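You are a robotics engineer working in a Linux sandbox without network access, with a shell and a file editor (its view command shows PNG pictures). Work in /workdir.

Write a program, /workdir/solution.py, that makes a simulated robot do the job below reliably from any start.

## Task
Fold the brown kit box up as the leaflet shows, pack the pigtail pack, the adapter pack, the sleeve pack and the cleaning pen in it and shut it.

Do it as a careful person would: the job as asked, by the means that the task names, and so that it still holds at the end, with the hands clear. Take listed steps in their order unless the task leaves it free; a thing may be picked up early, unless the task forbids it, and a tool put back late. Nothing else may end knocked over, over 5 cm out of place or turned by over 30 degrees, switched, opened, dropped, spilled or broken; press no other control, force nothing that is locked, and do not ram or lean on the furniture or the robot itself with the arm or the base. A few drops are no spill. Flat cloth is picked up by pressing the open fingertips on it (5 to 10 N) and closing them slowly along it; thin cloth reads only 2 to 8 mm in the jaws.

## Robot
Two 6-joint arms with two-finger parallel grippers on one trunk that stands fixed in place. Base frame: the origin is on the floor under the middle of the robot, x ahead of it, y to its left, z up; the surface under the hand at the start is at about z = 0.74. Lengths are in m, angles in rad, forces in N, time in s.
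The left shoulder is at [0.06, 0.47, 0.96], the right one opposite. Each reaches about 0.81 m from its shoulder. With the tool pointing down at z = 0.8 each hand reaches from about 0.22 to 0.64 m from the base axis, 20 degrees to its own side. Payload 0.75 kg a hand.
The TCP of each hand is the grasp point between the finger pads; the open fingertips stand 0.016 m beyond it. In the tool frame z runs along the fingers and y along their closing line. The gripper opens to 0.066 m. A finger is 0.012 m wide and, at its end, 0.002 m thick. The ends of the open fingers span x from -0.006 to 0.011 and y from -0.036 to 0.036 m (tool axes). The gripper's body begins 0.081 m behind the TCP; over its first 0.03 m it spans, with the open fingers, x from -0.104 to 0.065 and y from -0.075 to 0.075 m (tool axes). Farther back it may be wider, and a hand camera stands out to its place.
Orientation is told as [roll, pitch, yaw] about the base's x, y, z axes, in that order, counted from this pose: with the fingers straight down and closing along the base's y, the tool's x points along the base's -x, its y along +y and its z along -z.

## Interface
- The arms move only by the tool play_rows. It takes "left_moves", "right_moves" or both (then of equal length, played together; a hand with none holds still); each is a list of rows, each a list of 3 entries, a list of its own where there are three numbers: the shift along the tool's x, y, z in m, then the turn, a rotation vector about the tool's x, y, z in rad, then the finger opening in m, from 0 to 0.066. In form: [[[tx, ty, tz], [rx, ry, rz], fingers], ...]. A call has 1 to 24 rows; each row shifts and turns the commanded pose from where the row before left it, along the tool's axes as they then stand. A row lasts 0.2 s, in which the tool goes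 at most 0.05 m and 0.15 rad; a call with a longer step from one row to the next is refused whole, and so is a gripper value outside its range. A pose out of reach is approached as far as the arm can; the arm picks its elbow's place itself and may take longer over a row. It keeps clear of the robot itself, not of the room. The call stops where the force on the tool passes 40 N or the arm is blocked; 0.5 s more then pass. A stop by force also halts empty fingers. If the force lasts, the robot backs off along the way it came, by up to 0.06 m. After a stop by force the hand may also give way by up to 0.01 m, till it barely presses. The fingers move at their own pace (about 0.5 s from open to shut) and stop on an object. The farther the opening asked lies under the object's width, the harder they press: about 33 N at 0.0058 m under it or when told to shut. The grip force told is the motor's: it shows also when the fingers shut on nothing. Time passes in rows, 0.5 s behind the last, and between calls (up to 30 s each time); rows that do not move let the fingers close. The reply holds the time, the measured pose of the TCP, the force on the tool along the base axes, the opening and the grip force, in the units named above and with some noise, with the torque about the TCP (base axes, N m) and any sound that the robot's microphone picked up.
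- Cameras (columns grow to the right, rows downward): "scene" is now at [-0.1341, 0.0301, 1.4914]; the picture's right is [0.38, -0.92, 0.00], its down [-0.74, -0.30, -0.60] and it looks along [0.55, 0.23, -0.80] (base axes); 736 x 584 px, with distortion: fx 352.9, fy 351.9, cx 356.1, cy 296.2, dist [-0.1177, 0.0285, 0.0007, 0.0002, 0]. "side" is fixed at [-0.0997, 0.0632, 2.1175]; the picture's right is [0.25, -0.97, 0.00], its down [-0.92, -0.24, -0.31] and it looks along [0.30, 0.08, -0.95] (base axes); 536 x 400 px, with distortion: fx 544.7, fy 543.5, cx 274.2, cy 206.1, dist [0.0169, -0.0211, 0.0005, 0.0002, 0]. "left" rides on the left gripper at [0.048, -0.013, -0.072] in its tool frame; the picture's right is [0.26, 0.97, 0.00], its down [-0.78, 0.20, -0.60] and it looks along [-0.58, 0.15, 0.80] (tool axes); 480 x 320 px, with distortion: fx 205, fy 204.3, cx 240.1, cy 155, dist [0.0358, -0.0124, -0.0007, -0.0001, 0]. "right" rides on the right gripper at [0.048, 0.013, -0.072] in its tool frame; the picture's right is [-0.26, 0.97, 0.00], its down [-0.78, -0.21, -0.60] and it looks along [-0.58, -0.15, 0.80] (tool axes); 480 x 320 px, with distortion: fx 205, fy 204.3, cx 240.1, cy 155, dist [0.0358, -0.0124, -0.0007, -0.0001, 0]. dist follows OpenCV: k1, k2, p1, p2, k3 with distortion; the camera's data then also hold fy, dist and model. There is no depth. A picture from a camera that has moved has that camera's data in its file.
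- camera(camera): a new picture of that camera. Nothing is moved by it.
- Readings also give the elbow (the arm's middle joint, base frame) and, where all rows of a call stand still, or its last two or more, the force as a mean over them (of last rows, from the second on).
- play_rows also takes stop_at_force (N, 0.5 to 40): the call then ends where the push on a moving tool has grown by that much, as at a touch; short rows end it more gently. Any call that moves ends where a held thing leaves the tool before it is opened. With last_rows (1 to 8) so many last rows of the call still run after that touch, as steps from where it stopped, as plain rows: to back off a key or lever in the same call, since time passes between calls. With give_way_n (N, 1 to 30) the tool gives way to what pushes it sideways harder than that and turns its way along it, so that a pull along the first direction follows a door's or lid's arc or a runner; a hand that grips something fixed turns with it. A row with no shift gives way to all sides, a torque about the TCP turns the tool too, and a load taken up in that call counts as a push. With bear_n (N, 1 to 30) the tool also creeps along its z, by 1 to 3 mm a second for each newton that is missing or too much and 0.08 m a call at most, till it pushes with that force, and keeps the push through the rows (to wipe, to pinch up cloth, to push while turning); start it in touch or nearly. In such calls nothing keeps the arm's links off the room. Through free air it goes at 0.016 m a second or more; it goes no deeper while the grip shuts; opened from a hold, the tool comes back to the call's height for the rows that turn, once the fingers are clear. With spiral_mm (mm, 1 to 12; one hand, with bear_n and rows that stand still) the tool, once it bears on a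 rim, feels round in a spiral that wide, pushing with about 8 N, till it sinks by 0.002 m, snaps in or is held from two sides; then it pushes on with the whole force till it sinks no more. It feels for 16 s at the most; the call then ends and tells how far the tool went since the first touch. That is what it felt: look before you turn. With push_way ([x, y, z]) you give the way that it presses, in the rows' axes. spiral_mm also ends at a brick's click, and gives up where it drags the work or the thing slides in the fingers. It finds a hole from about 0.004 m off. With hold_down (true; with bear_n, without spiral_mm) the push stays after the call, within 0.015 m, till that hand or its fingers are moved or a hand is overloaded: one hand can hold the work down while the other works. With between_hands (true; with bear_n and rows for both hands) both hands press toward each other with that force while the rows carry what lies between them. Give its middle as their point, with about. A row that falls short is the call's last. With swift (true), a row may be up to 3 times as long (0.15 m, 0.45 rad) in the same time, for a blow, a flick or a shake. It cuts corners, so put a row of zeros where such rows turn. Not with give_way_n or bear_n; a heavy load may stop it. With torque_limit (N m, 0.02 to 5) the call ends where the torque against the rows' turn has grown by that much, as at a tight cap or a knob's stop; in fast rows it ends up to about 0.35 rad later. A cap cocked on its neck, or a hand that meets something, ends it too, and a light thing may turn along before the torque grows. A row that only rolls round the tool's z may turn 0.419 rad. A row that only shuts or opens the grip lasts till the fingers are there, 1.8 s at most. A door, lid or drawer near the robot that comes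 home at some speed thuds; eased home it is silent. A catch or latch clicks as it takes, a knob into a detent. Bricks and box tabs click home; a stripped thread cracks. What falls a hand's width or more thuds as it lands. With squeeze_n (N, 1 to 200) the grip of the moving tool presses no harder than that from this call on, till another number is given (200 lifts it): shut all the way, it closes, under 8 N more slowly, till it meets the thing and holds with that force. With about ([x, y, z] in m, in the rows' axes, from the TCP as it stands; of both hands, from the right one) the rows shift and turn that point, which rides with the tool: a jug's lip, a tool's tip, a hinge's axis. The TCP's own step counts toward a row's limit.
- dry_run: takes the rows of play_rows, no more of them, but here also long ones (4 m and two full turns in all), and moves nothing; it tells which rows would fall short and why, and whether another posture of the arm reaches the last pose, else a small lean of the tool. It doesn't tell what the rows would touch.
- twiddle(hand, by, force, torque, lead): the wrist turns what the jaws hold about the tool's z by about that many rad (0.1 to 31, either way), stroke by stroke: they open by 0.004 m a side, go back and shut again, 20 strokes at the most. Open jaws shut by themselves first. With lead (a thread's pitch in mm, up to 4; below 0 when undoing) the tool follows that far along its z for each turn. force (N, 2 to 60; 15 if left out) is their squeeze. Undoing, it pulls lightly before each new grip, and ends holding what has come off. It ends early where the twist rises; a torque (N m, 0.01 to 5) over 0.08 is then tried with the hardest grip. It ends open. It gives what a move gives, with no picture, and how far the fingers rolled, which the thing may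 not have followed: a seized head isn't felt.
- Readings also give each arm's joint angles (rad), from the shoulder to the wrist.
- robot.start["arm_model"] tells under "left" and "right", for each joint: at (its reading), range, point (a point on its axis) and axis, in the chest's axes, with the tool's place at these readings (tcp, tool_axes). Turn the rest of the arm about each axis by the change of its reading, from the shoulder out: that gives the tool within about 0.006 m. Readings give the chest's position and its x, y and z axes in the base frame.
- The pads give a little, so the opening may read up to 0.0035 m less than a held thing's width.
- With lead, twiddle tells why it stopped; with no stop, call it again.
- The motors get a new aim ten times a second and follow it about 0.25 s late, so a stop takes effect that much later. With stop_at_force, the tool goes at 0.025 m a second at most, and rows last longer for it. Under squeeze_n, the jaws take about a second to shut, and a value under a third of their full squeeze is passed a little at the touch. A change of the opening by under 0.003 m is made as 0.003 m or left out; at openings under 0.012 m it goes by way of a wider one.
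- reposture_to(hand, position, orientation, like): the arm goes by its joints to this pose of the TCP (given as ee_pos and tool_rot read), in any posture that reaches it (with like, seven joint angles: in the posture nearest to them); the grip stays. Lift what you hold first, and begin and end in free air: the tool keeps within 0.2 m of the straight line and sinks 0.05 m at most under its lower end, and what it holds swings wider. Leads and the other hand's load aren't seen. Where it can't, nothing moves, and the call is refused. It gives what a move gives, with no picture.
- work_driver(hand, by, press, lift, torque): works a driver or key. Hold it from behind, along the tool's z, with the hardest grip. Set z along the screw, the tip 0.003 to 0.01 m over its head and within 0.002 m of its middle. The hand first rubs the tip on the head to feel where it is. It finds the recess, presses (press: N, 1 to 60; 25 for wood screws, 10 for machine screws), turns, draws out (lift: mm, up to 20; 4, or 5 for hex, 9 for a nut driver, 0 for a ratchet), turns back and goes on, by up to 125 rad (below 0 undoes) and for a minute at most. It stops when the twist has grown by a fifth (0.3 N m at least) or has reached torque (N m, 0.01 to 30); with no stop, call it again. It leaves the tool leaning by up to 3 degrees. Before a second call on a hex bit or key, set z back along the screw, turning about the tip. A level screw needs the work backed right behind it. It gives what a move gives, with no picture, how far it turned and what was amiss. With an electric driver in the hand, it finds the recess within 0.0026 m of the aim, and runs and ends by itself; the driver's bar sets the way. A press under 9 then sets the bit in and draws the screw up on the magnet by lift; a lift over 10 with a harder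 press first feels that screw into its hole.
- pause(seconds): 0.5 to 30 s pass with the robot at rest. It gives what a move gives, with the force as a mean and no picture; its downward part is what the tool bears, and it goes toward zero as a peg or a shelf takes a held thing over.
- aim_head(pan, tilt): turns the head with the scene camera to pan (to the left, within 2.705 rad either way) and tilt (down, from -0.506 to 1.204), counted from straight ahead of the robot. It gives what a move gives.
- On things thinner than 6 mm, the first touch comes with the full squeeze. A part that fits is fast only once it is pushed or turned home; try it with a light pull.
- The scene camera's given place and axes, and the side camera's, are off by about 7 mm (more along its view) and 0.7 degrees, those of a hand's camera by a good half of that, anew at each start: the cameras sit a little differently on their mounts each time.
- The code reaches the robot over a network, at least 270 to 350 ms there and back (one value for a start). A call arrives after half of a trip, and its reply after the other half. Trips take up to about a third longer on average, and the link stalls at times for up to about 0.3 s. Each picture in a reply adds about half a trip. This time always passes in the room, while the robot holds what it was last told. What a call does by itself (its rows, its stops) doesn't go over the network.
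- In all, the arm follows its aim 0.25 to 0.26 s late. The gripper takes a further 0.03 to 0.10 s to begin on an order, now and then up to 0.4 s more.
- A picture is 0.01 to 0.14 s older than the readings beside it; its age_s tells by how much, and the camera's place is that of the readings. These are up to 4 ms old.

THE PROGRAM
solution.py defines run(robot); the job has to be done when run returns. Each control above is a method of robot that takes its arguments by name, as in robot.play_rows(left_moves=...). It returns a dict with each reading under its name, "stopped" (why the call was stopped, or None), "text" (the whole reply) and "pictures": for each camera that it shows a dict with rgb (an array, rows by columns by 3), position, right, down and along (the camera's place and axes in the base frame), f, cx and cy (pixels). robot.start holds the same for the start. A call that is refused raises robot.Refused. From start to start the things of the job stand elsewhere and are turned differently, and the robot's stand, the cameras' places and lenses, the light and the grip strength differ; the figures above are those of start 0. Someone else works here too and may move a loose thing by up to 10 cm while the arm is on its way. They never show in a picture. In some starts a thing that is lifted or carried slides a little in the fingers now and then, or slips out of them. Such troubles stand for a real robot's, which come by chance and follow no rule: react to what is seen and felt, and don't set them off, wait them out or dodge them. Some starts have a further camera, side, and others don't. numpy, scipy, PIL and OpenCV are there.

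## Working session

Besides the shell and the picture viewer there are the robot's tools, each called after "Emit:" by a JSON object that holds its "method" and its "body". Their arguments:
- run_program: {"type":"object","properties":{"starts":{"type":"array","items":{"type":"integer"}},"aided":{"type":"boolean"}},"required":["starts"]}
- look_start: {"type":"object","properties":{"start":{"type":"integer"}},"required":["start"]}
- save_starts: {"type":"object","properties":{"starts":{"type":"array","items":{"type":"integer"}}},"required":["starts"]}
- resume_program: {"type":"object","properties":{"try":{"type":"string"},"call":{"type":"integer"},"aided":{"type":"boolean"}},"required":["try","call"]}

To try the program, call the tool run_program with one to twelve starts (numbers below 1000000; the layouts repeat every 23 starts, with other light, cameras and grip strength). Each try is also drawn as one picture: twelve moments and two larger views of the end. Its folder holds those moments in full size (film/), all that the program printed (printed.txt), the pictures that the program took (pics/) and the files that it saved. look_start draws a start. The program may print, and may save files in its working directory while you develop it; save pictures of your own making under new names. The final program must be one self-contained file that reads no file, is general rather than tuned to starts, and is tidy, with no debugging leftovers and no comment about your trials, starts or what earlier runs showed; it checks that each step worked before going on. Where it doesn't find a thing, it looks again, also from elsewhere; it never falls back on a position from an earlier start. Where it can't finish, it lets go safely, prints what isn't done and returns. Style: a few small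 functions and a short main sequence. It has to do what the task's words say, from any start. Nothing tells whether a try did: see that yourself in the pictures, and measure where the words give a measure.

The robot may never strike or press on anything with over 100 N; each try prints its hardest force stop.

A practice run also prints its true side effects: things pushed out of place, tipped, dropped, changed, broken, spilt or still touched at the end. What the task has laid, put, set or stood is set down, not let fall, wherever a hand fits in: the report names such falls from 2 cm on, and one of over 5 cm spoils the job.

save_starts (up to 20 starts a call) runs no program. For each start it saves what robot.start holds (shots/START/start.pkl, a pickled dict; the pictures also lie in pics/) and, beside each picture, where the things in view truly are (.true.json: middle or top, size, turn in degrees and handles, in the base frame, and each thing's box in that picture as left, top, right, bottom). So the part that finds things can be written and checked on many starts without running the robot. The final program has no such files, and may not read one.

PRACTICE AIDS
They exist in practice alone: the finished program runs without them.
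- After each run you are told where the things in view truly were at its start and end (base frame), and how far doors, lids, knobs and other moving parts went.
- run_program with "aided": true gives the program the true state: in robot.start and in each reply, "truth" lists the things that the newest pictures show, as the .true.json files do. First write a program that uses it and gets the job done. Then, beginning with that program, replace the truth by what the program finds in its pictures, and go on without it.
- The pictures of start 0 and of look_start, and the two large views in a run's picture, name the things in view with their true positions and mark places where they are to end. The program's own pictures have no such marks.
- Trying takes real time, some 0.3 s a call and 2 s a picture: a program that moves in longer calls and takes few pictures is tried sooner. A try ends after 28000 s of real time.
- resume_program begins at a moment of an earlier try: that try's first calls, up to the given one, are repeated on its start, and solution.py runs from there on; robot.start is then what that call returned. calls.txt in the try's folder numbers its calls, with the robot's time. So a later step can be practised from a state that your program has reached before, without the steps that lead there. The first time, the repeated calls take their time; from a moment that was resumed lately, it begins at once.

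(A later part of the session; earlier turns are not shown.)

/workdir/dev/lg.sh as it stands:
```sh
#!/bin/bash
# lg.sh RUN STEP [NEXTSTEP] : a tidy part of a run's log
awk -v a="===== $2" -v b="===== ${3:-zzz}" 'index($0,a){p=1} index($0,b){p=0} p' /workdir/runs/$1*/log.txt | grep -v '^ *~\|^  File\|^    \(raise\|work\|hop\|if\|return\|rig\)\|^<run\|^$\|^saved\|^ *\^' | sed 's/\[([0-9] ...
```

Emit:
{"method": "run_program", "body": {"starts": [223,236,216,203,441,464,221,395], "aided": true}}

```text
start 223: the program ran to its end; ended at 957 s after 507 calls; force stops 4, the hardest at 40 N; side effects: kit box lid is still touched; picture: runs/132_start223/film.png
truly, at the start (base frame, m): brown kit box middle [0.315, 0.001, 0.741], turned 33.0 degrees; pigtail pack middle [0.495, -0.264, 0.75], turned -128.0 degrees; brown kit box inside top [0.314, 0.002, 0.743], turned 33.0 degrees; adapter pack middle [0.395, -0.274, 0.751], turned 164.0 degrees; sleeve pack middle [0.306, -0.285, 0.749], turned 156.0 degrees; cleaning pen middle [0.225, -0.226, 0.749], turned -98.0 degrees; brown kit box left side middle [0.215, -0.063, 0.741], turned to 0.0 degrees (shut 90.0, open 0.0); brown kit box front wall middle [0.379, -0.099, 0.741], turned to -0.0 degrees (shut 90.0, open 0.0); brown kit box back wall middle [0.251, 0.1, 0.741], turned to -0.0 degrees (shut 90.0, open 0.0); brown kit box left front ear middle [0.279, -0.162, 0.741], turned to -0.0 degrees (shut 90.0, open 0.0); brown kit box left back ear middle [0.152, 0.036, 0.741], turned to 0.0 degrees (shut 90.0, open 0.0); brown kit box wall top middle [0.395, -0.124, 0.741], turned to -0.0 degrees (shut 90.0, open 0.0); brown kit box right side middle [0.414, 0.064, 0.741], turned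 to 0.0 degrees (shut 90.0, open 0.0); brown kit box inner wall middle [0.411, -0.149, 0.741], turned to -0.0 degrees (shut 90.0, open 0.0); brown kit box right front ear middle [0.478, -0.035, 0.741], turned to -0.0 degrees (shut 90.0, open 0.0); brown kit box right back ear middle [0.351, 0.163, 0.741], turned to 0.0 degrees (shut 90.0, open 0.0)
truly, at the end (base frame, m): brown kit box middle [0.336, 0.059, 0.741], turned -1.0 degrees; pigtail pack middle [0.495, -0.264, 0.75], turned -128.0 degrees; brown kit box inside top [0.336, 0.061, 0.743], turned -1.0 degrees; adapter pack middle [0.395, -0.274, 0.751], turned 164.0 degrees; sleeve pack middle [0.306, -0.285, 0.749], turned 156.0 degrees; cleaning pen middle [0.225, -0.226, 0.749], turned -98.0 degrees; brown kit box lid middle [0.339, 0.291, 0.741], turned to 0.0 degrees (shut 90.0, open 0.0); brown kit box lid flap middle [0.341, 0.399, 0.742], turned to 0.2 degrees (shut 90.0, open 0.0); brown kit box right lid wing middle [0.447, 0.292, 0.742], turned to 0.1 degrees (shut 90.0, open 0.0); brown kit box left lid wing middle [0.232, 0.296, 0.742], turned to 0.2 degrees (shut 90.0, open 0.0); brown kit box back wall middle [0.338, 0.178, 0.741], turned to -0.0 degrees (shut 90.0, open 0.0); brown kit box right back ear middle [0.4, 0.147, 0.769], turned to 88.9 degrees (shut 90.0, open 0.0); brown kit box left back ear middle [0.275, 0.149, 0.769], turned to 88.3 degrees (shut 90.0, open 0.0); brown kit box right side middle [0.428, 0.058, 0.768], turned to 88.9 degrees (shut 90.0, open 0.0); brown kit box left side middle [0.244, 0.061, 0.768], turned to 88.9 degrees (shut 90.0, open 0.0); brown kit box inner wall middle [0.335, -0.025, 0.769], turned to 94.9 degrees (shut 90.0, open 0.0)
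truly, parts that move: brown kit box left side turns from 90 (shut) to 0 (open) degrees: 0 at the start, 0 to 139.7 on the way, 88.9 at the end; brown kit box front wall turns from 90 (shut) to 0 (open) degrees: -0 at the start, -0.1 to 94.8 on the way, 89.5 at the end; brown kit box back wall turns from 90 (shut) to 0 (open) degrees: -0 at the start, -0.9 to 0.2 on the way, -0 at the end; brown kit box left front ear turns from 90 (shut) to 0 (open) degrees: -0 at the start, -9.2 to 115.7 on the way, 89.6 at the end; brown kit box left back ear turns from 90 (shut) to 0 (open) degrees: 0 at the start, -9.1 to 168.6 on the way, 88.3 at the end; brown kit box wall top turns from 90 (shut) to 0 (open) degrees: -0 at the start, -0.2 to 87.1 on the way, 84.3 at the end; brown kit box right side turns from 90 (shut) to 0 (open) degrees: 0 at the start, 0 to 135.1 on the way, 88.9 at the end; brown kit box inner wall turns from 90 (shut) to 0 (open) degrees: -0 at the start, -0.2 to 112.2 on the way, 94.9 at the end
done

start 236: the program ran to its end; ended at 955 s after 476 calls; force stops 2, the hardest at 40 N; side effects: kit box lid is still touched; picture: runs/132_start236/film.png
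truly, at the start (base frame, m): brown kit box middle [0.318, 0.203, 0.741], turned 25.0 degrees; pigtail pack middle [0.599, -0.069, 0.75], turned 142.0 degrees; brown kit box inside top [0.317, 0.205, 0.743], turned 25.0 degrees; adapter pack middle [0.494, -0.012, 0.751], turned 74.0 degrees; sleeve pack middle [0.241, -0.071, 0.749], turned 107.0 degrees; cleaning pen middle [0.378, -0.127, 0.749], turned 47.0 degrees; brown kit box right side middle [0.425, 0.254, 0.741], turned to 0.0 degrees (shut 90.0, open 0.0); brown kit box back wall middle [0.268, 0.311, 0.741], turned to -0.0 degrees (shut 90.0, open 0.0); brown kit box front wall middle [0.368, 0.096, 0.741], turned to -0.0 degrees (shut 90.0, open 0.0); brown kit box right back ear middle [0.375, 0.36, 0.741], turned to 0.0 degrees (shut 90.0, open 0.0); brown kit box right front ear middle [0.475, 0.147, 0.741], turned to -0.0 degrees (shut 90.0, open 0.0); brown kit box left side middle [0.211, 0.153, 0.741], turned to 0.0 degrees (shut 90.0, open 0.0); brown kit box wall top middle [0.381, 0.069, 0.741], turned to -0.0 degrees (shut 90.0, open 0.0); brown kit box inner wall middle [0.393, 0.043, 0.741], turned to -0.0 degrees (shut 90.0, open 0.0); brown kit box left front ear middle [0.261, 0.047, 0.741], turned to -0.0 degrees (shut 90.0, open 0.0); brown kit box left back ear middle [0.161, 0.26, 0.741], turned to 0.0 degrees (shut 90.0, open 0.0)
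truly, at the end (base frame, m): brown kit box middle [0.338, 0.055, 0.742], turned -1.0 degrees; pigtail pack middle [0.599, -0.069, 0.75], turned 142.0 degrees; brown kit box inside top [0.338, 0.057, 0.743], turned -1.0 degrees; adapter pack middle [0.42, -0.179, 0.751], turned 43.0 degrees; sleeve pack middle [0.506, -0.148, 0.749], turned 133.0 degrees; cleaning pen middle [0.378, -0.127, 0.749], turned 47.0 degrees; brown kit box lid middle [0.342, 0.287, 0.741], turned to 0.0 degrees (shut 90.0, open 0.0); brown kit box lid flap middle [0.344, 0.395, 0.742], turned to 0.1 degrees (shut 90.0, open 0.0); brown kit box right lid wing middle [0.45, 0.288, 0.742], turned to 0.1 degrees (shut 90.0, open 0.0); brown kit box left lid wing middle [0.235, 0.292, 0.742], turned to 0.1 degrees (shut 90.0, open 0.0); brown kit box back wall middle [0.34, 0.174, 0.741], turned to -0.0 degrees (shut 90.0, open 0.0); brown kit box right back ear middle [0.402, 0.142, 0.768], turned to 90.3 degrees (shut 90.0, open 0.0); brown kit box left back ear middle [0.277, 0.146, 0.768], turned to 86.5 degrees (shut 90.0, open 0.0); brown kit box right side middle [0.43, 0.054, 0.768], turned to 89.0 degrees (shut 90.0, open 0.0); brown kit box left side middle [0.246, 0.057, 0.768], turned to 89.1 degrees (shut 90.0, open 0.0); brown kit box inner wall middle [0.336, -0.029, 0.769], turned to 91.9 degrees (shut 90.0, open 0.0)
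truly, parts that move: brown kit box right side turns from 90 (shut) to 0 (open) degrees: 0 at the start, 0 to 135 on the way, 89 at the end; brown kit box back wall turns from 90 (shut) to 0 (open) degrees: -0 at the start, -1.6 to 0.1 on the way, -0 at the end; brown kit box front wall turns from 90 (shut) to 0 (open) degrees: -0 at the start, -0.1 to 91.5 on the way, 89.5 at the end; brown kit box right back ear turns from 90 (shut) to 0 (open) degrees: 0 at the start, -1.3 to 172 on the way, 90.3 at the end; brown kit box right front ear turns from 90 (shut) to 0 (open) degrees: -0 at the start, -1.3 to 122.9 on the way, 89.6 at the end; brown kit box left side turns from 90 (shut) to 0 (open) degrees: 0 at the start, 0 to 141.3 on the way, 89.1 at the end; brown kit box wall top turns from 90 (shut) to 0 (open) degrees: -0 at the start, -0.2 to 97.8 on the way, 87.4 at the end; brown kit box inner wall turns from 90 (shut) to 0 (open) degrees: -0 at the start, -0.2 to 110.6 on the way, 91.9 at the end
done

start 216: the program ran to its end; ended at 959 s after 508 calls; force stops 2, the hardest at 40 N; side effects: kit box lid is still touched; picture: runs/132_start216/film.png
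truly, at the start (base frame, m): brown kit box middle [0.345, 0.05, 0.741], turned 16.0 degrees; pigtail pack middle [0.477, -0.225, 0.75], turned -162.0 degrees; brown kit box inside top [0.345, 0.052, 0.743], turned 16.0 degrees; adapter pack middle [0.618, -0.141, 0.751], turned 86.0 degrees; sleeve pack middle [0.362, -0.258, 0.749], turned -140.0 degrees; cleaning pen middle [0.206, -0.188, 0.749], turned -113.0 degrees; brown kit box left side middle [0.231, 0.018, 0.741], turned to 0.0 degrees (shut 90.0, open 0.0); brown kit box inner wall middle [0.393, -0.121, 0.741], turned to -0.0 degrees (shut 90.0, open 0.0); brown kit box wall top middle [0.385, -0.092, 0.741], turned to -0.0 degrees (shut 90.0, open 0.0); brown kit box left back ear middle [0.2, 0.132, 0.741], turned to 0.0 degrees (shut 90.0, open 0.0); brown kit box back wall middle [0.313, 0.164, 0.741], turned to -0.0 degrees (shut 90.0, open 0.0); brown kit box left front ear middle [0.263, -0.095, 0.741], turned to -0.0 degrees (shut 90.0, open 0.0); brown kit box front wall middle [0.377, -0.064, 0.741], turned to -0.0 degrees (shut 90.0, open 0.0); brown kit box right side middle [0.459, 0.082, 0.741], turned to 0.0 degrees (shut 90.0, open 0.0); brown kit box right back ear middle [0.427, 0.195, 0.741], turned to 0.0 degrees (shut 90.0, open 0.0); brown kit box right front ear middle [0.49, -0.031, 0.741], turned to -0.0 degrees (shut 90.0, open 0.0)
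truly, at the end (base frame, m): brown kit box middle [0.332, 0.059, 0.742], turned -1.0 degrees; pigtail pack middle [0.477, -0.225, 0.75], turned -162.0 degrees; brown kit box inside top [0.332, 0.061, 0.743], turned -1.0 degrees; adapter pack middle [0.618, -0.141, 0.751], turned 86.0 degrees; sleeve pack middle [0.362, -0.258, 0.749], turned -140.0 degrees; cleaning pen middle [0.206, -0.188, 0.749], turned -113.0 degrees; brown kit box lid middle [0.334, 0.291, 0.741], turned to 0.4 degrees (shut 90.0, open 0.0); brown kit box lid flap middle [0.335, 0.399, 0.742], turned to 0.2 degrees (shut 90.0, open 0.0); brown kit box right lid wing middle [0.442, 0.293, 0.742], turned to 0.1 degrees (shut 90.0, open 0.0); brown kit box left lid wing middle [0.226, 0.295, 0.742], turned to 0.1 degrees (shut 90.0, open 0.0); brown kit box back wall middle [0.333, 0.178, 0.742], turned to -0.5 degrees (shut 90.0, open 0.0); brown kit box left back ear middle [0.27, 0.15, 0.768], turned to 86.7 degrees (shut 90.0, open 0.0); brown kit box right back ear middle [0.395, 0.146, 0.768], turned to 91.0 degrees (shut 90.0, open 0.0); brown kit box right side middle [0.423, 0.058, 0.768], turned to 89.8 degrees (shut 90.0, open 0.0); brown kit box left side middle [0.24, 0.06, 0.768], turned to 89.8 degrees (shut 90.0, open 0.0); brown kit box inner wall middle [0.331, -0.025, 0.768], turned to 84.4 degrees (shut 90.0, open 0.0)
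truly, parts that move: brown kit box left side turns from 90 (shut) to 0 (open) degrees: 0 at the start, 0 to 138.4 on the way, 89.8 at the end; brown kit box inner wall turns from 90 (shut) to 0 (open) degrees: -0 at the start, -0.2 to 109.8 on the way, 84.4 at the end; brown kit box wall top turns from 90 (shut) to 0 (open) degrees: -0 at the start, -0.2 to 107.2 on the way, 94.8 at the end; brown kit box left back ear turns from 90 (shut) to 0 (open) degrees: 0 at the start, -6.5 to 167.7 on the way, 86.7 at the end; brown kit box back wall turns from 90 (shut) to 0 (open) degrees: -0 at the start, -0.7 to 0.1 on the way, -0.5 at the end; brown kit box left front ear turns from 90 (shut) to 0 (open) degrees: -0 at the start, -6.5 to 117.4 on the way, 89.6 at the end; brown kit box front wall turns from 90 (shut) to 0 (open) degrees: -0 at the start, -0 to 95.7 on the way, 89.5 at the end; brown kit box right side turns from 90 (shut) to 0 (open) degrees: 0 at the start, 0 to 135.7 on the way, 89.8 at the end
done

start 203: the program ran to its end; ended at 971 s after 489 calls; force stops 3, the hardest at 40 N; side effects: kit box lid is still touched; picture: runs/132_start203/film.png
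truly, at the start (base frame, m): brown kit box middle [0.372, 0.156, 0.741], turned 9.0 degrees; pigtail pack middle [0.601, -0.181, 0.75], turned -88.0 degrees; brown kit box inside top [0.372, 0.158, 0.743], turned 9.0 degrees; adapter pack middle [0.521, -0.093, 0.751], turned -91.0 degrees; sleeve pack middle [0.381, -0.241, 0.749], turned 167.0 degrees; cleaning pen middle [0.428, -0.13, 0.749], turned 6.0 degrees; brown kit box left side middle [0.255, 0.137, 0.741], turned to 0.0 degrees (shut 90.0, open 0.0); brown kit box front wall middle [0.391, 0.039, 0.741], turned to -0.0 degrees (shut 90.0, open 0.0); brown kit box left front ear middle [0.274, 0.021, 0.741], turned to -0.0 degrees (shut 90.0, open 0.0); brown kit box wall top middle [0.396, 0.01, 0.741], turned to -0.0 degrees (shut 90.0, open 0.0); brown kit box back wall middle [0.353, 0.273, 0.741], turned to -0.0 degrees (shut 90.0, open 0.0); brown kit box left back ear middle [0.236, 0.253, 0.741], turned to 0.0 degrees (shut 90.0, open 0.0); brown kit box inner wall middle [0.4, -0.019, 0.741], turned to -0.0 degrees (shut 90.0, open 0.0); brown kit box right side middle [0.488, 0.175, 0.741], turned to 0.0 degrees (shut 90.0, open 0.0); brown kit box right front ear middle [0.507, 0.059, 0.741], turned to -0.0 degrees (shut 90.0, open 0.0); brown kit box right back ear middle [0.469, 0.291, 0.741], turned to 0.0 degrees (shut 90.0, open 0.0)
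truly, at the end (base frame, m): brown kit box middle [0.335, 0.061, 0.742], turned 0.0 degrees; pigtail pack middle [0.601, -0.181, 0.75], turned -88.0 degrees; brown kit box inside top [0.335, 0.062, 0.743], turned 0.0 degrees; adapter pack middle [0.521, -0.093, 0.751], turned -91.0 degrees; sleeve pack middle [0.381, -0.241, 0.749], turned 167.0 degrees; cleaning pen middle [0.428, -0.13, 0.749], turned 6.0 degrees; brown kit box lid middle [0.334, 0.292, 0.741], turned to 0.0 degrees (shut 90.0, open 0.0); brown kit box lid flap middle [0.334, 0.4, 0.741], turned to 0.0 degrees (shut 90.0, open 0.0); brown kit box left lid wing middle [0.226, 0.295, 0.742], turned to 0.1 degrees (shut 90.0, open 0.0); brown kit box right lid wing middle [0.442, 0.296, 0.742], turned to 0.1 degrees (shut 90.0, open 0.0); brown kit box back wall middle [0.335, 0.179, 0.741], turned to -0.0 degrees (shut 90.0, open 0.0); brown kit box left back ear middle [0.272, 0.15, 0.768], turned to 87.5 degrees (shut 90.0, open 0.0); brown kit box right back ear middle [0.397, 0.149, 0.768], turned to 90.7 degrees (shut 90.0, open 0.0); brown kit box left side middle [0.243, 0.06, 0.768], turned to 89.3 degrees (shut 90.0, open 0.0); brown kit box right side middle [0.427, 0.061, 0.768], turned to 89.3 degrees (shut 90.0, open 0.0); brown kit box inner wall middle [0.335, -0.024, 0.768], turned to 88.5 degrees (shut 90.0, open 0.0)
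truly, parts that move: brown kit box left side turns from 90 (shut) to 0 (open) degrees: 0 at the start, 0 to 139.2 on the way, 89.3 at the end; brown kit box front wall turns from 90 (shut) to 0 (open) degrees: -0 at the start, -0.1 to 94.3 on the way, 89.5 at the end; brown kit box left front ear turns from 90 (shut) to 0 (open) degrees: -0 at the start, -8.1 to 120 on the way, 89.6 at the end; brown kit box wall top turns from 90 (shut) to 0 (open) degrees: -0 at the start, -0.1 to 115.5 on the way, 90.8 at the end; brown kit box back wall turns from 90 (shut) to 0 (open) degrees: -0 at the start, -0.4 to 2 on the way, -0 at the end; brown kit box left back ear turns from 90 (shut) to 0 (open) degrees: 0 at the start, -8.1 to 164.9 on the way, 87.5 at the end; brown kit box inner wall turns from 90 (shut) to 0 (open) degrees: -0 at the start, -2.5 to 109 on the way, 88.5 at the end; brown kit box right side turns from 90 (shut) to 0 (open) degrees: 0 at the start, 0 to 135.1 on the way, 89.3 at the end
done

start 441: the program ran to its end; ended at 1737 s after 855 calls; force stops 3, the hardest at 40 N; side effects: none; picture: runs/132_start441/film.png
truly, at the start (base frame, m): brown kit box middle [0.272, 0.097, 0.741], turned 32.0 degrees; pigtail pack middle [0.601, 0.156, 0.75], turned 158.0 degrees; brown kit box inside top [0.271, 0.099, 0.743], turned 32.0 degrees; adapter pack middle [0.544, -0.006, 0.751], turned 178.0 degrees; sleeve pack middle [0.568, -0.161, 0.749], turned 116.0 degrees; cleaning pen middle [0.45, -0.175, 0.749], turned -73.0 degrees; brown kit box right side middle [0.372, 0.16, 0.741], turned to 0.0 degrees (shut 90.0, open 0.0); brown kit box right front ear middle [0.434, 0.06, 0.741], turned to -0.0 degrees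 (shut 90.0, open 0.0); brown kit box front wall middle [0.335, -0.003, 0.741], turned to -0.0 degrees (shut 90.0, open 0.0); brown kit box right back ear middle [0.309, 0.259, 0.741], turned to 0.0 degrees (shut 90.0, open 0.0); brown kit box back wall middle [0.209, 0.197, 0.741], turned to -0.0 degrees (shut 90.0, open 0.0); brown kit box inner wall middle [0.366, -0.053, 0.741], turned to -0.0 degrees (shut 90.0, open 0.0); brown kit box wall top middle [0.35, -0.028, 0.741], turned to -0.0 degrees (shut 90.0, open 0.0); brown kit box left front ear middle [0.234, -0.065, 0.741], turned to -0.0 degrees (shut 90.0, open 0.0); brown kit box left side middle [0.172, 0.034, 0.741], turned to 0.0 degrees (shut 90.0, open 0.0); leaflet middle [0.424, 0.419, 0.873], turned -36.0 degrees
truly, at the end (base frame, m): brown kit box middle [0.355, 0.022, 0.742], turned 12.0 degrees; pigtail pack middle [0.601, 0.156, 0.75], turned 158.0 degrees; brown kit box inside top [0.355, 0.023, 0.743], turned 12.0 degrees; adapter pack middle [0.52, 0.11, 0.751], turned 178.0 degrees; sleeve pack middle [0.59, -0.168, 0.749], turned 2.0 degrees; cleaning pen middle [0.536, -0.263, 0.749], turned -136.0 degrees; leaflet middle [0.454, 0.458, 0.873], turned -29.0 degrees; brown kit box lid flap middle [0.282, 0.353, 0.742], turned to 1.2 degrees (shut 90.0, open 0.0); brown kit box lid middle [0.305, 0.247, 0.741], turned to 0.1 degrees (shut 90.0, open 0.0); brown kit box left lid wing middle [0.199, 0.228, 0.742], turned to 0.9 degrees (shut 90.0, open 0.0); brown kit box right lid wing middle [0.41, 0.274, 0.742], turned to 0.1 degrees (shut 90.0, open 0.0); brown kit box left back ear middle [0.264, 0.094, 0.776], turned to 85.2 degrees (shut 90.0, open 0.0); brown kit box inner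 wall middle [0.383, -0.104, 0.801], turned to 69.7 degrees (shut 90.0, open 0.0); brown kit box right back ear middle [0.408, 0.125, 0.777], turned to 88.0 degrees (shut 90.0, open 0.0); brown kit box back wall middle [0.33, 0.137, 0.742], turned to -0.1 degrees (shut 90.0, open 0.0); brown kit box left front ear middle [0.303, -0.093, 0.775], turned to 64.6 degrees (shut 90.0, open 0.0)
truly, parts that move: brown kit box right side turns from 90 (shut) to 0 (open) degrees: 0 at the start, 0 to 135 on the way, 68.7 at the end; brown kit box right front ear turns from 90 (shut) to 0 (open) degrees: -0 at the start, -1.3 to 128.3 on the way, 61.5 at the end; brown kit box front wall turns from 90 (shut) to 0 (open) degrees: -0 at the start, -0.5 to 97.9 on the way, 35.5 at the end; brown kit box right back ear turns from 90 (shut) to 0 (open) degrees: 0 at the start, -1.3 to 170.6 on the way, 88 at the end; brown kit box back wall turns from 90 (shut) to 0 (open) degrees: -0 at the start, -2.8 to 3.8 on the way, -0.1 at the end; brown kit box inner wall turns from 90 (shut) to 0 (open) degrees: -0 at the start, -0 to 120.5 on the way, 69.7 at the end; brown kit box wall top turns from 90 (shut) to 0 (open) degrees: -0 at the start, -0.2 to 20.7 on the way, 8.6 at the end; brown kit box left front ear turns from 90 (shut) to 0 (open) degrees: -0 at the start, -5.4 to 123.3 on the way, 64.6 at the end
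Could not lock the front wall: the right hand was stopped: stopped in row 3 (right hand): the held thing left the tool; the commanded pose is now the measured one.
Could not lock the front wall: the inner wall does not go in.
Could not lock the front wall: the inner wall does not go in.
Could not lock the front wall: the inner wall does not go in.
Could not lock the front wall: the inner wall does not roll in.
Could not lock the front wall: the left hand does not reach [ 0.419 -0.094  0.78 ].
NOT DONE lock_front

start 464: the program ran to its end; ended at 1968 s after 987 calls; force stops 5, the hardest at 40 N; side effects: none; picture: runs/132_start464/film.png
truly, at the start (base frame, m): brown kit box middle [0.272, 0.097, 0.741], turned 32.0 degrees; pigtail pack middle [0.601, 0.156, 0.75], turned 158.0 degrees; brown kit box inside top [0.271, 0.099, 0.743], turned 32.0 degrees; adapter pack middle [0.544, -0.007, 0.751], turned 178.0 degrees; sleeve pack middle [0.568, -0.162, 0.749], turned 116.0 degrees; cleaning pen middle [0.45, -0.175, 0.749], turned -73.0 degrees; brown kit box right side middle [0.372, 0.16, 0.741], turned to 0.0 degrees (shut 90.0, open 0.0); brown kit box right back ear middle [0.309, 0.259, 0.741], turned to 0.0 degrees (shut 90.0, open 0.0); leaflet middle [0.424, 0.419, 0.873], turned -36.0 degrees; brown kit box back wall middle [0.209, 0.197, 0.741], turned to -0.0 degrees (shut 90.0, open 0.0); brown kit box right front ear middle [0.434, 0.06, 0.741], turned to -0.0 degrees (shut 90.0, open 0.0); brown kit box right lid wing middle [0.238, 0.353, 0.741], turned to 0.0 degrees (shut 90.0, open 0.0); brown kit box front wall middle [0.335, -0.003, 0.741], turned to -0.0 degrees (shut 90.0, open 0.0); brown kit box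 inner wall middle [0.366, -0.053, 0.741], turned to -0.0 degrees (shut 90.0, open 0.0); brown kit box left front ear middle [0.234, -0.065, 0.741], turned to -0.0 degrees (shut 90.0, open 0.0); brown kit box wall top middle [0.35, -0.028, 0.741], turned to -0.0 degrees (shut 90.0, open 0.0)
truly, at the end (base frame, m): brown kit box middle [0.391, -0.001, 0.742], turned 0.0 degrees; pigtail pack middle [0.603, 0.158, 0.75], turned 158.0 degrees; brown kit box inside top [0.391, 0.001, 0.743], turned 0.0 degrees; adapter pack middle [0.558, 0.105, 0.751], turned 134.0 degrees; sleeve pack middle [0.598, -0.167, 0.749], turned 37.0 degrees; cleaning pen middle [0.536, -0.265, 0.749], turned -133.0 degrees; leaflet middle [0.457, 0.468, 0.873], turned -28.0 degrees; brown kit box lid flap middle [0.388, 0.339, 0.742], turned to 0.1 degrees (shut 90.0, open 0.0); brown kit box left lid wing middle [0.281, 0.233, 0.742], turned to 0.4 degrees (shut 90.0, open 0.0); brown kit box lid middle [0.389, 0.23, 0.741], turned to 0.0 degrees (shut 90.0, open 0.0); brown kit box inner wall middle [0.392, -0.107, 0.811], turned to 66.8 degrees (shut 90.0, open 0.0); brown kit box wall top middle [0.392, -0.123, 0.789], turned to 9.2 degrees (shut 90.0, open 0.0); brown kit box left back ear middle [0.319, 0.087, 0.776], turned to 88.8 degrees (shut 90.0, open 0.0); brown kit box left front ear middle [0.32, -0.093, 0.776], turned to 83.2 degrees (shut 90.0, open 0.0); brown kit box right lid wing middle [0.497, 0.234, 0.742], turned to 0.1 degrees (shut 90.0, open 0.0); brown kit box front wall middle [0.392, -0.107, 0.764], turned to 56.8 degrees (shut 90.0, open 0.0)
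truly, parts that move: brown kit box right side turns from 90 (shut) to 0 (open) degrees: 0 at the start, 0 to 135 on the way, 75.4 at the end; brown kit box right back ear turns from 90 (shut) to 0 (open) degrees: 0 at the start, -1.3 to 169.2 on the way, 89.4 at the end; brown kit box back wall turns from 90 (shut) to 0 (open) degrees: -0 at the start, -8.4 to 1.9 on the way, -0 at the end; brown kit box right front ear turns from 90 (shut) to 0 (open) degrees: -0 at the start, -1.3 to 131.7 on the way, 88.3 at the end; brown kit box right lid wing turns from 90 (shut) to 0 (open) degrees: 0 at the start, 0 to 0.1 on the way, 0.1 at the end; brown kit box front wall turns from 90 (shut) to 0 (open) degrees: -0 at the start, -0.1 to 99.1 on the way, 56.8 at the end; brown kit box inner wall turns from 90 (shut) to 0 (open) degrees: -0 at the start, -0 to 112.9 on the way, 66.8 at the end; brown kit box left front ear turns from 90 (shut) to 0 (open) degrees: -0 at the start, -5.6 to 150.4 on the way, 83.2 at the end
Could not lock the front wall: the inner wall does not roll in.
Could not lock the front wall: the inner wall does not go in.
Could not lock the front wall: the inner wall does not roll in.
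Could not lock the front wall: the inner wall does not go in.
Could not lock the front wall: the left hand was stopped on its way: stopped in row 3 (left hand): the held thing left the tool; the commanded pose is now the measured one.
Could not lock the front wall: the inner wall does not roll in.
NOT DONE lock_front

start 221: the program ran to its end; ended at 894 s after 457 calls; force stops 1, the hardest at 40 N; side effects: kit box lid is still touched; picture: runs/132_start221/film.png
truly, at the start (base frame, m): brown kit box middle [0.359, 0.162, 0.741], turned 22.0 degrees; pigtail pack middle [0.554, -0.081, 0.75], turned -41.0 degrees; brown kit box inside top [0.359, 0.164, 0.743], turned 22.0 degrees; adapter pack middle [0.574, -0.198, 0.751], turned -153.0 degrees; sleeve pack middle [0.44, -0.16, 0.749], turned -132.0 degrees; cleaning pen middle [0.247, -0.277, 0.749], turned -76.0 degrees; brown kit box front wall middle [0.403, 0.052, 0.741], turned to -0.0 degrees (shut 90.0, open 0.0); brown kit box left front ear middle [0.293, 0.01, 0.741], turned to -0.0 degrees (shut 90.0, open 0.0); brown kit box wall top middle [0.414, 0.025, 0.741], turned to -0.0 degrees (shut 90.0, open 0.0); brown kit box left side middle [0.249, 0.119, 0.741], turned to 0.0 degrees (shut 90.0, open 0.0); brown kit box inner wall middle [0.424, -0.003, 0.741], turned to -0.0 degrees (shut 90.0, open 0.0); brown kit box right front ear middle [0.512, 0.096, 0.741], turned to -0.0 degrees (shut 90.0, open 0.0); brown kit box right side middle [0.469, 0.206, 0.741], turned to 0.0 degrees (shut 90.0, open 0.0); brown kit box back wall middle [0.316, 0.272, 0.741], turned to -0.0 degrees (shut 90.0, open 0.0); brown kit box left back ear middle [0.206, 0.228,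 0.741], turned to 0.0 degrees (shut 90.0, open 0.0); brown kit box right back ear middle [0.426, 0.315, 0.741], turned to 0.0 degrees (shut 90.0, open 0.0)
truly, at the end (base frame, m): brown kit box middle [0.337, 0.06, 0.742], turned 3.0 degrees; pigtail pack middle [0.554, -0.081, 0.75], turned -41.0 degrees; brown kit box inside top [0.336, 0.062, 0.743], turned 3.0 degrees; adapter pack middle [0.574, -0.198, 0.751], turned -153.0 degrees; sleeve pack middle [0.44, -0.16, 0.749], turned -132.0 degrees; cleaning pen middle [0.247, -0.277, 0.749], turned -76.0 degrees; brown kit box lid middle [0.325, 0.291, 0.741], turned to 0.0 degrees (shut 90.0, open 0.0); brown kit box lid flap middle [0.319, 0.399, 0.742], turned to 0.3 degrees (shut 90.0, open 0.0); brown kit box right lid wing middle [0.432, 0.3, 0.742], turned to 0.0 degrees (shut 90.0, open 0.0); brown kit box left lid wing middle [0.217, 0.289, 0.742], turned to 0.1 degrees (shut 90.0, open 0.0); brown kit box back wall middle [0.33, 0.178, 0.741], turned to -0.0 degrees (shut 90.0, open 0.0); brown kit box left back ear middle [0.269, 0.145, 0.769], turned to 89.0 degrees (shut 90.0, open 0.0); brown kit box right back ear middle [0.395, 0.151, 0.769], turned to 90.3 degrees (shut 90.0, open 0.0); brown kit box right side middle [0.428, 0.065, 0.768], turned to 89.0 degrees (shut 90.0, open 0.0); brown kit box left side middle [0.245, 0.055, 0.768], turned to 89.0 degrees (shut 90.0, open 0.0); brown kit box inner wall middle [0.341, -0.025, 0.769], turned to 92.7 degrees (shut 90.0, open 0.0)
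truly, parts that move: brown kit box front wall turns from 90 (shut) to 0 (open) degrees: -0 at the start, -0.1 to 91.5 on the way, 89.5 at the end; brown kit box left front ear turns from 90 (shut) to 0 (open) degrees: -0 at the start, -9.3 to 122.1 on the way, 89.7 at the end; brown kit box wall top turns from 90 (shut) to 0 (open) degrees: -0 at the start, -0.2 to 94.6 on the way, 86.5 at the end; brown kit box left side turns from 90 (shut) to 0 (open) degrees: 0 at the start, 0 to 139.9 on the way, 89 at the end; brown kit box inner wall turns from 90 (shut) to 0 (open) degrees: -0 at the start, -0.2 to 110.4 on the way, 92.7 at the end; brown kit box right front ear turns from 90 (shut) to 0 (open) degrees: -0 at the start, -0 to 125.3 on the way, 89.6 at the end; brown kit box right side turns from 90 (shut) to 0 (open) degrees: 0 at the start, 0 to 134.1 on the way, 89 at the end; brown kit box back wall turns from 90 (shut) to 0 (open) degrees: -0 at the start, -2.1 to 0.1 on the way, -0 at the end
done

start 395: the program ran to its end; ended at 1082 s after 535 calls; force stops 2, the hardest at 44 N; side effects: kit box lid is still touched; picture: runs/132_start395/film.png
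truly, at the start (base frame, m): brown kit box middle [0.272, 0.097, 0.741], turned 32.0 degrees; pigtail pack middle [0.601, 0.156, 0.75], turned 158.0 degrees; brown kit box inside top [0.271, 0.099, 0.743], turned 32.0 degrees; adapter pack middle [0.544, -0.006, 0.751], turned 178.0 degrees; sleeve pack middle [0.568, -0.161, 0.749], turned 116.0 degrees; cleaning pen middle [0.45, -0.175, 0.749], turned -73.0 degrees; brown kit box inner wall middle [0.366, -0.053, 0.741], turned to -0.0 degrees (shut 90.0, open 0.0); brown kit box wall top middle [0.35, -0.028, 0.741], turned to -0.0 degrees (shut 90.0, open 0.0); brown kit box right side middle [0.372, 0.16, 0.741], turned to 0.0 degrees (shut 90.0, open 0.0); brown kit box front wall middle [0.335, -0.003, 0.741], turned to -0.0 degrees (shut 90.0, open 0.0); brown kit box left front ear middle [0.234, -0.065, 0.741], turned to -0.0 degrees (shut 90.0, open 0.0); brown kit box right back ear middle [0.309, 0.259, 0.741], turned to 0.0 degrees (shut 90.0, open 0.0); brown kit box back wall middle [0.209, 0.197, 0.741], turned to -0.0 degrees (shut 90.0, open 0.0); brown kit box right front ear middle [0.434, 0.06, 0.741], turned to -0.0 degrees (shut 90.0, open 0.0); brown kit box left side middle [0.172, 0.034, 0.741], turned to 0.0 degrees (shut 90.0, open 0.0); leaflet middle [0.424, 0.419, 0.873], turned -36.0 degrees
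truly, at the end (base frame, m): brown kit box middle [0.344, 0.039, 0.742], turned 26.0 degrees; pigtail pack middle [0.601, 0.156, 0.75], turned 158.0 degrees; brown kit box inside top [0.343, 0.041, 0.743], turned 26.0 degrees; adapter pack middle [0.507, 0.127, 0.761], turned -180.0 degrees; sleeve pack middle [0.592, -0.173, 0.749], turned 178.0 degrees; cleaning pen middle [0.54, -0.263, 0.749], turned -135.0 degrees; brown kit box lid middle [0.244, 0.248, 0.741], turned to 0.0 degrees (shut 90.0, open 0.0); brown kit box right lid wing middle [0.34, 0.298, 0.742], turned to 0.1 degrees (shut 90.0, open 0.0); brown kit box back wall middle [0.293, 0.146, 0.741], turned to -0.0 degrees (shut 90.0, open 0.0); brown kit box right back ear middle [0.362, 0.146, 0.768], turned to 88.8 degrees (shut 90.0, open 0.0); brown kit box lid flap middle [0.198, 0.346, 0.742], turned to 0.5 degrees (shut 90.0, open 0.0); brown kit box left back ear middle [0.249, 0.093, 0.768], turned to 88.5 degrees (shut 90.0, open 0.0); brown kit box left lid wing middle [0.145, 0.205, 0.742], turned to 0.0 degrees (shut 90.0, open 0.0); brown kit box right side middle [0.427, 0.079, 0.768], turned to 89.3 degrees (shut 90.0, open 0.0); leaflet middle [0.426, 0.422, 0.873], turned -35.0 degrees; brown kit box left side middle [0.261, 0.0, 0.768], turned to 89.3 degrees (shut 90.0, open 0.0)
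truly, parts that move: brown kit box inner wall turns from 90 (shut) to 0 (open) degrees: -0 at the start, -0 to 110.5 on the way, 88 at the end; brown kit box wall top turns from 90 (shut) to 0 (open) degrees: -0 at the start, -0.2 to 113.3 on the way, 91.2 at the end; brown kit box right side turns from 90 (shut) to 0 (open) degrees: 0 at the start, 0 to 136.2 on the way, 89.3 at the end; brown kit box front wall turns from 90 (shut) to 0 (open) degrees: -0 at the start, -0.4 to 98.2 on the way, 89.5 at the end; brown kit box left front ear turns from 90 (shut) to 0 (open) degrees: -0 at the start, -3.7 to 130.3 on the way, 89.6 at the end; brown kit box right back ear turns from 90 (shut) to 0 (open) degrees: 0 at the start, -2.6 to 171.1 on the way, 88.8 at the end; brown kit box back wall turns from 90 (shut) to 0 (open) degrees: -0 at the start, -2.8 to 0.3 on the way, -0 at the end; brown kit box right front ear turns from 90 (shut) to 0 (open) degrees: -0 at the start, -2.6 to 130.2 on the way, 89.6 at the end
done
```

```bash
cd /workdir; W=170 dev/lg.sh 132_start441 crease lock_front | head -150
```

```text
===== crease
located [0.32  0.075] 29.2 {}  [0.321 0.070 29] FW=0 WT=-0 IW=0
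   pressed left 20 12.0 [ 3.4 -5.7 22. ]
station 0.36 0.19 [ 0.375 -0.01 ] 20.0 0.005
station 0.36 0.19 [0.37 0.03] 29.0 -0.004
station 0.36 0.19 [ 0.375 -0.01 ] 20.0 0.005
station 0.36 0.19 [0.37 0.03] 29.0 -0.004
located [0.32  0.075] 29.3 {}  [0.321 0.070 29] IW=0 WT=-0 FW=0
   pressed right 16 10.0 [ 1.6  0.5 19.7]
   STOP 738.3 stopped in row 9 (left hand): the force on the tool passed its limit at 40 N
   lag left [-2.  1. -4.] [ 0.375 -0.01 ] 20.0
   lag right [-7. -1. -2.] [ 0.375 -0.01 ] 20.0
located [ 0.371 -0.007] 26.7 {}  [0.370 -0.013 26] FW=0 WT=-0 IW=0
   pressed left 20 12.0 [ 6.1 -6.6 21.7]
station 0.36 0.19 [ 0.375 -0.01 ] 20.0 0.005
station 0.36 0.19 [0.37 0.02] 27.0 -0.0
station 0.36 0.19 [ 0.375 -0.01 ] 20.0 0.005
station 0.36 0.19 [0.37 0.02] 27.0 -0.0
located [ 0.369 -0.005] 26.7 {}  [0.368 -0.010 26] IW=0 WT=-0 FW=0
   pressed right 16 10.0 [-4.2 -3.  23.8]
   lag left [-2.  1. -3.] [ 0.375 -0.01 ] 20.0
   lag right [-4. -2.  1.] [ 0.375 -0.01 ] 20.0
located [ 0.373 -0.01 ] 25.2 {}  [0.372 -0.016 24] FW=0 WT=-0 IW=0
   pressed left 20 11.5 [ 4.1 -5.2 20.1]
station 0.36 0.19 [ 0.375 -0.01 ] 20.0 0.005
station 0.36 0.19 [0.375 0.01 ] 25.0 0.002
station 0.36 0.19 [ 0.375 -0.01 ] 20.0 0.005
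station 0.36 0.19 [0.375 0.01 ] 25.0 0.002
located [ 0.371 -0.008] 25.2 {}  [0.370 -0.014 24] IW=0 WT=-0 FW=0
   pressed right 16 10.0 [-5.3 -2.4 21.1]
   lag left [-4.  0. -3.] [ 0.375 -0.01 ] 20.0
   lag right [-4. -0.  1.] [ 0.375 -0.01 ] 20.0
located [ 0.374 -0.011] 23.9 {}  [0.373 -0.017 23] FW=0 WT=-0 IW=0
   pressed left 20 12.0 [ 5.4 -6.2 22.6]
station 0.36 0.19 [ 0.375 -0.01 ] 20.0 0.005
station 0.36 0.19 [0.375 0.01 ] 24.0 0.004
station 0.36 0.19 [ 0.375 -0.01 ] 20.0 0.005
station 0.36 0.19 [0.375 0.01 ] 24.0 0.004
located [ 0.373 -0.01 ] 24.0 {}  [0.372 -0.016 23] FW=0 WT=-0 IW=0
 840 seated gf 7.8 shift 0.0 [0.372 -0.016 23] IW=0 WT=-0 FW=0 [58  1 -2] [0 2 2] F [16  4  6] w58.0 
 843 lifted gf 2.2 [0.372 -0.016 23] IW=64 WT=20 FW=-0 [14  2 52] [-41  -1  57] F [4 1 2] w56.1 
 847 set [0.372 -0.016 23] IW=30 WT=6 FW=0 [65  2 12] [10  2 18] F [-1  1  3] w55.5 
located [ 0.374 -0.01 ] 24.2 {'wall top': 28}  [0.372 -0.016 23] IW=30 WT=6 FW=0
   pressed left 20 12.0 [ 14.7 -18.2  22.5]
 863 under gf 0.2 [0.370 -0.013 23] FW=-0 IW=30 WT=6 [18  2  7] [-16   2  51] F [ 0  8 -6] w55.5 
 868 root gf 0.2 [0.370 -0.012 23] FW=-0 IW=112 WT=20 LFe=66 [-20  -5  27] [-53  -7  71] F [13  4  5] w55.2 
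 875 creased [0.370 -0.012 23] FW=-0 WT=9 IW=61 LFe=64 [  17 -121    3] F [  4 -12  25] w0.0 
located [ 0.369 -0.006] 22.9 {'wall top': 67}  [0.370 -0.012 23] FW=-0 WT=9 IW=61
```

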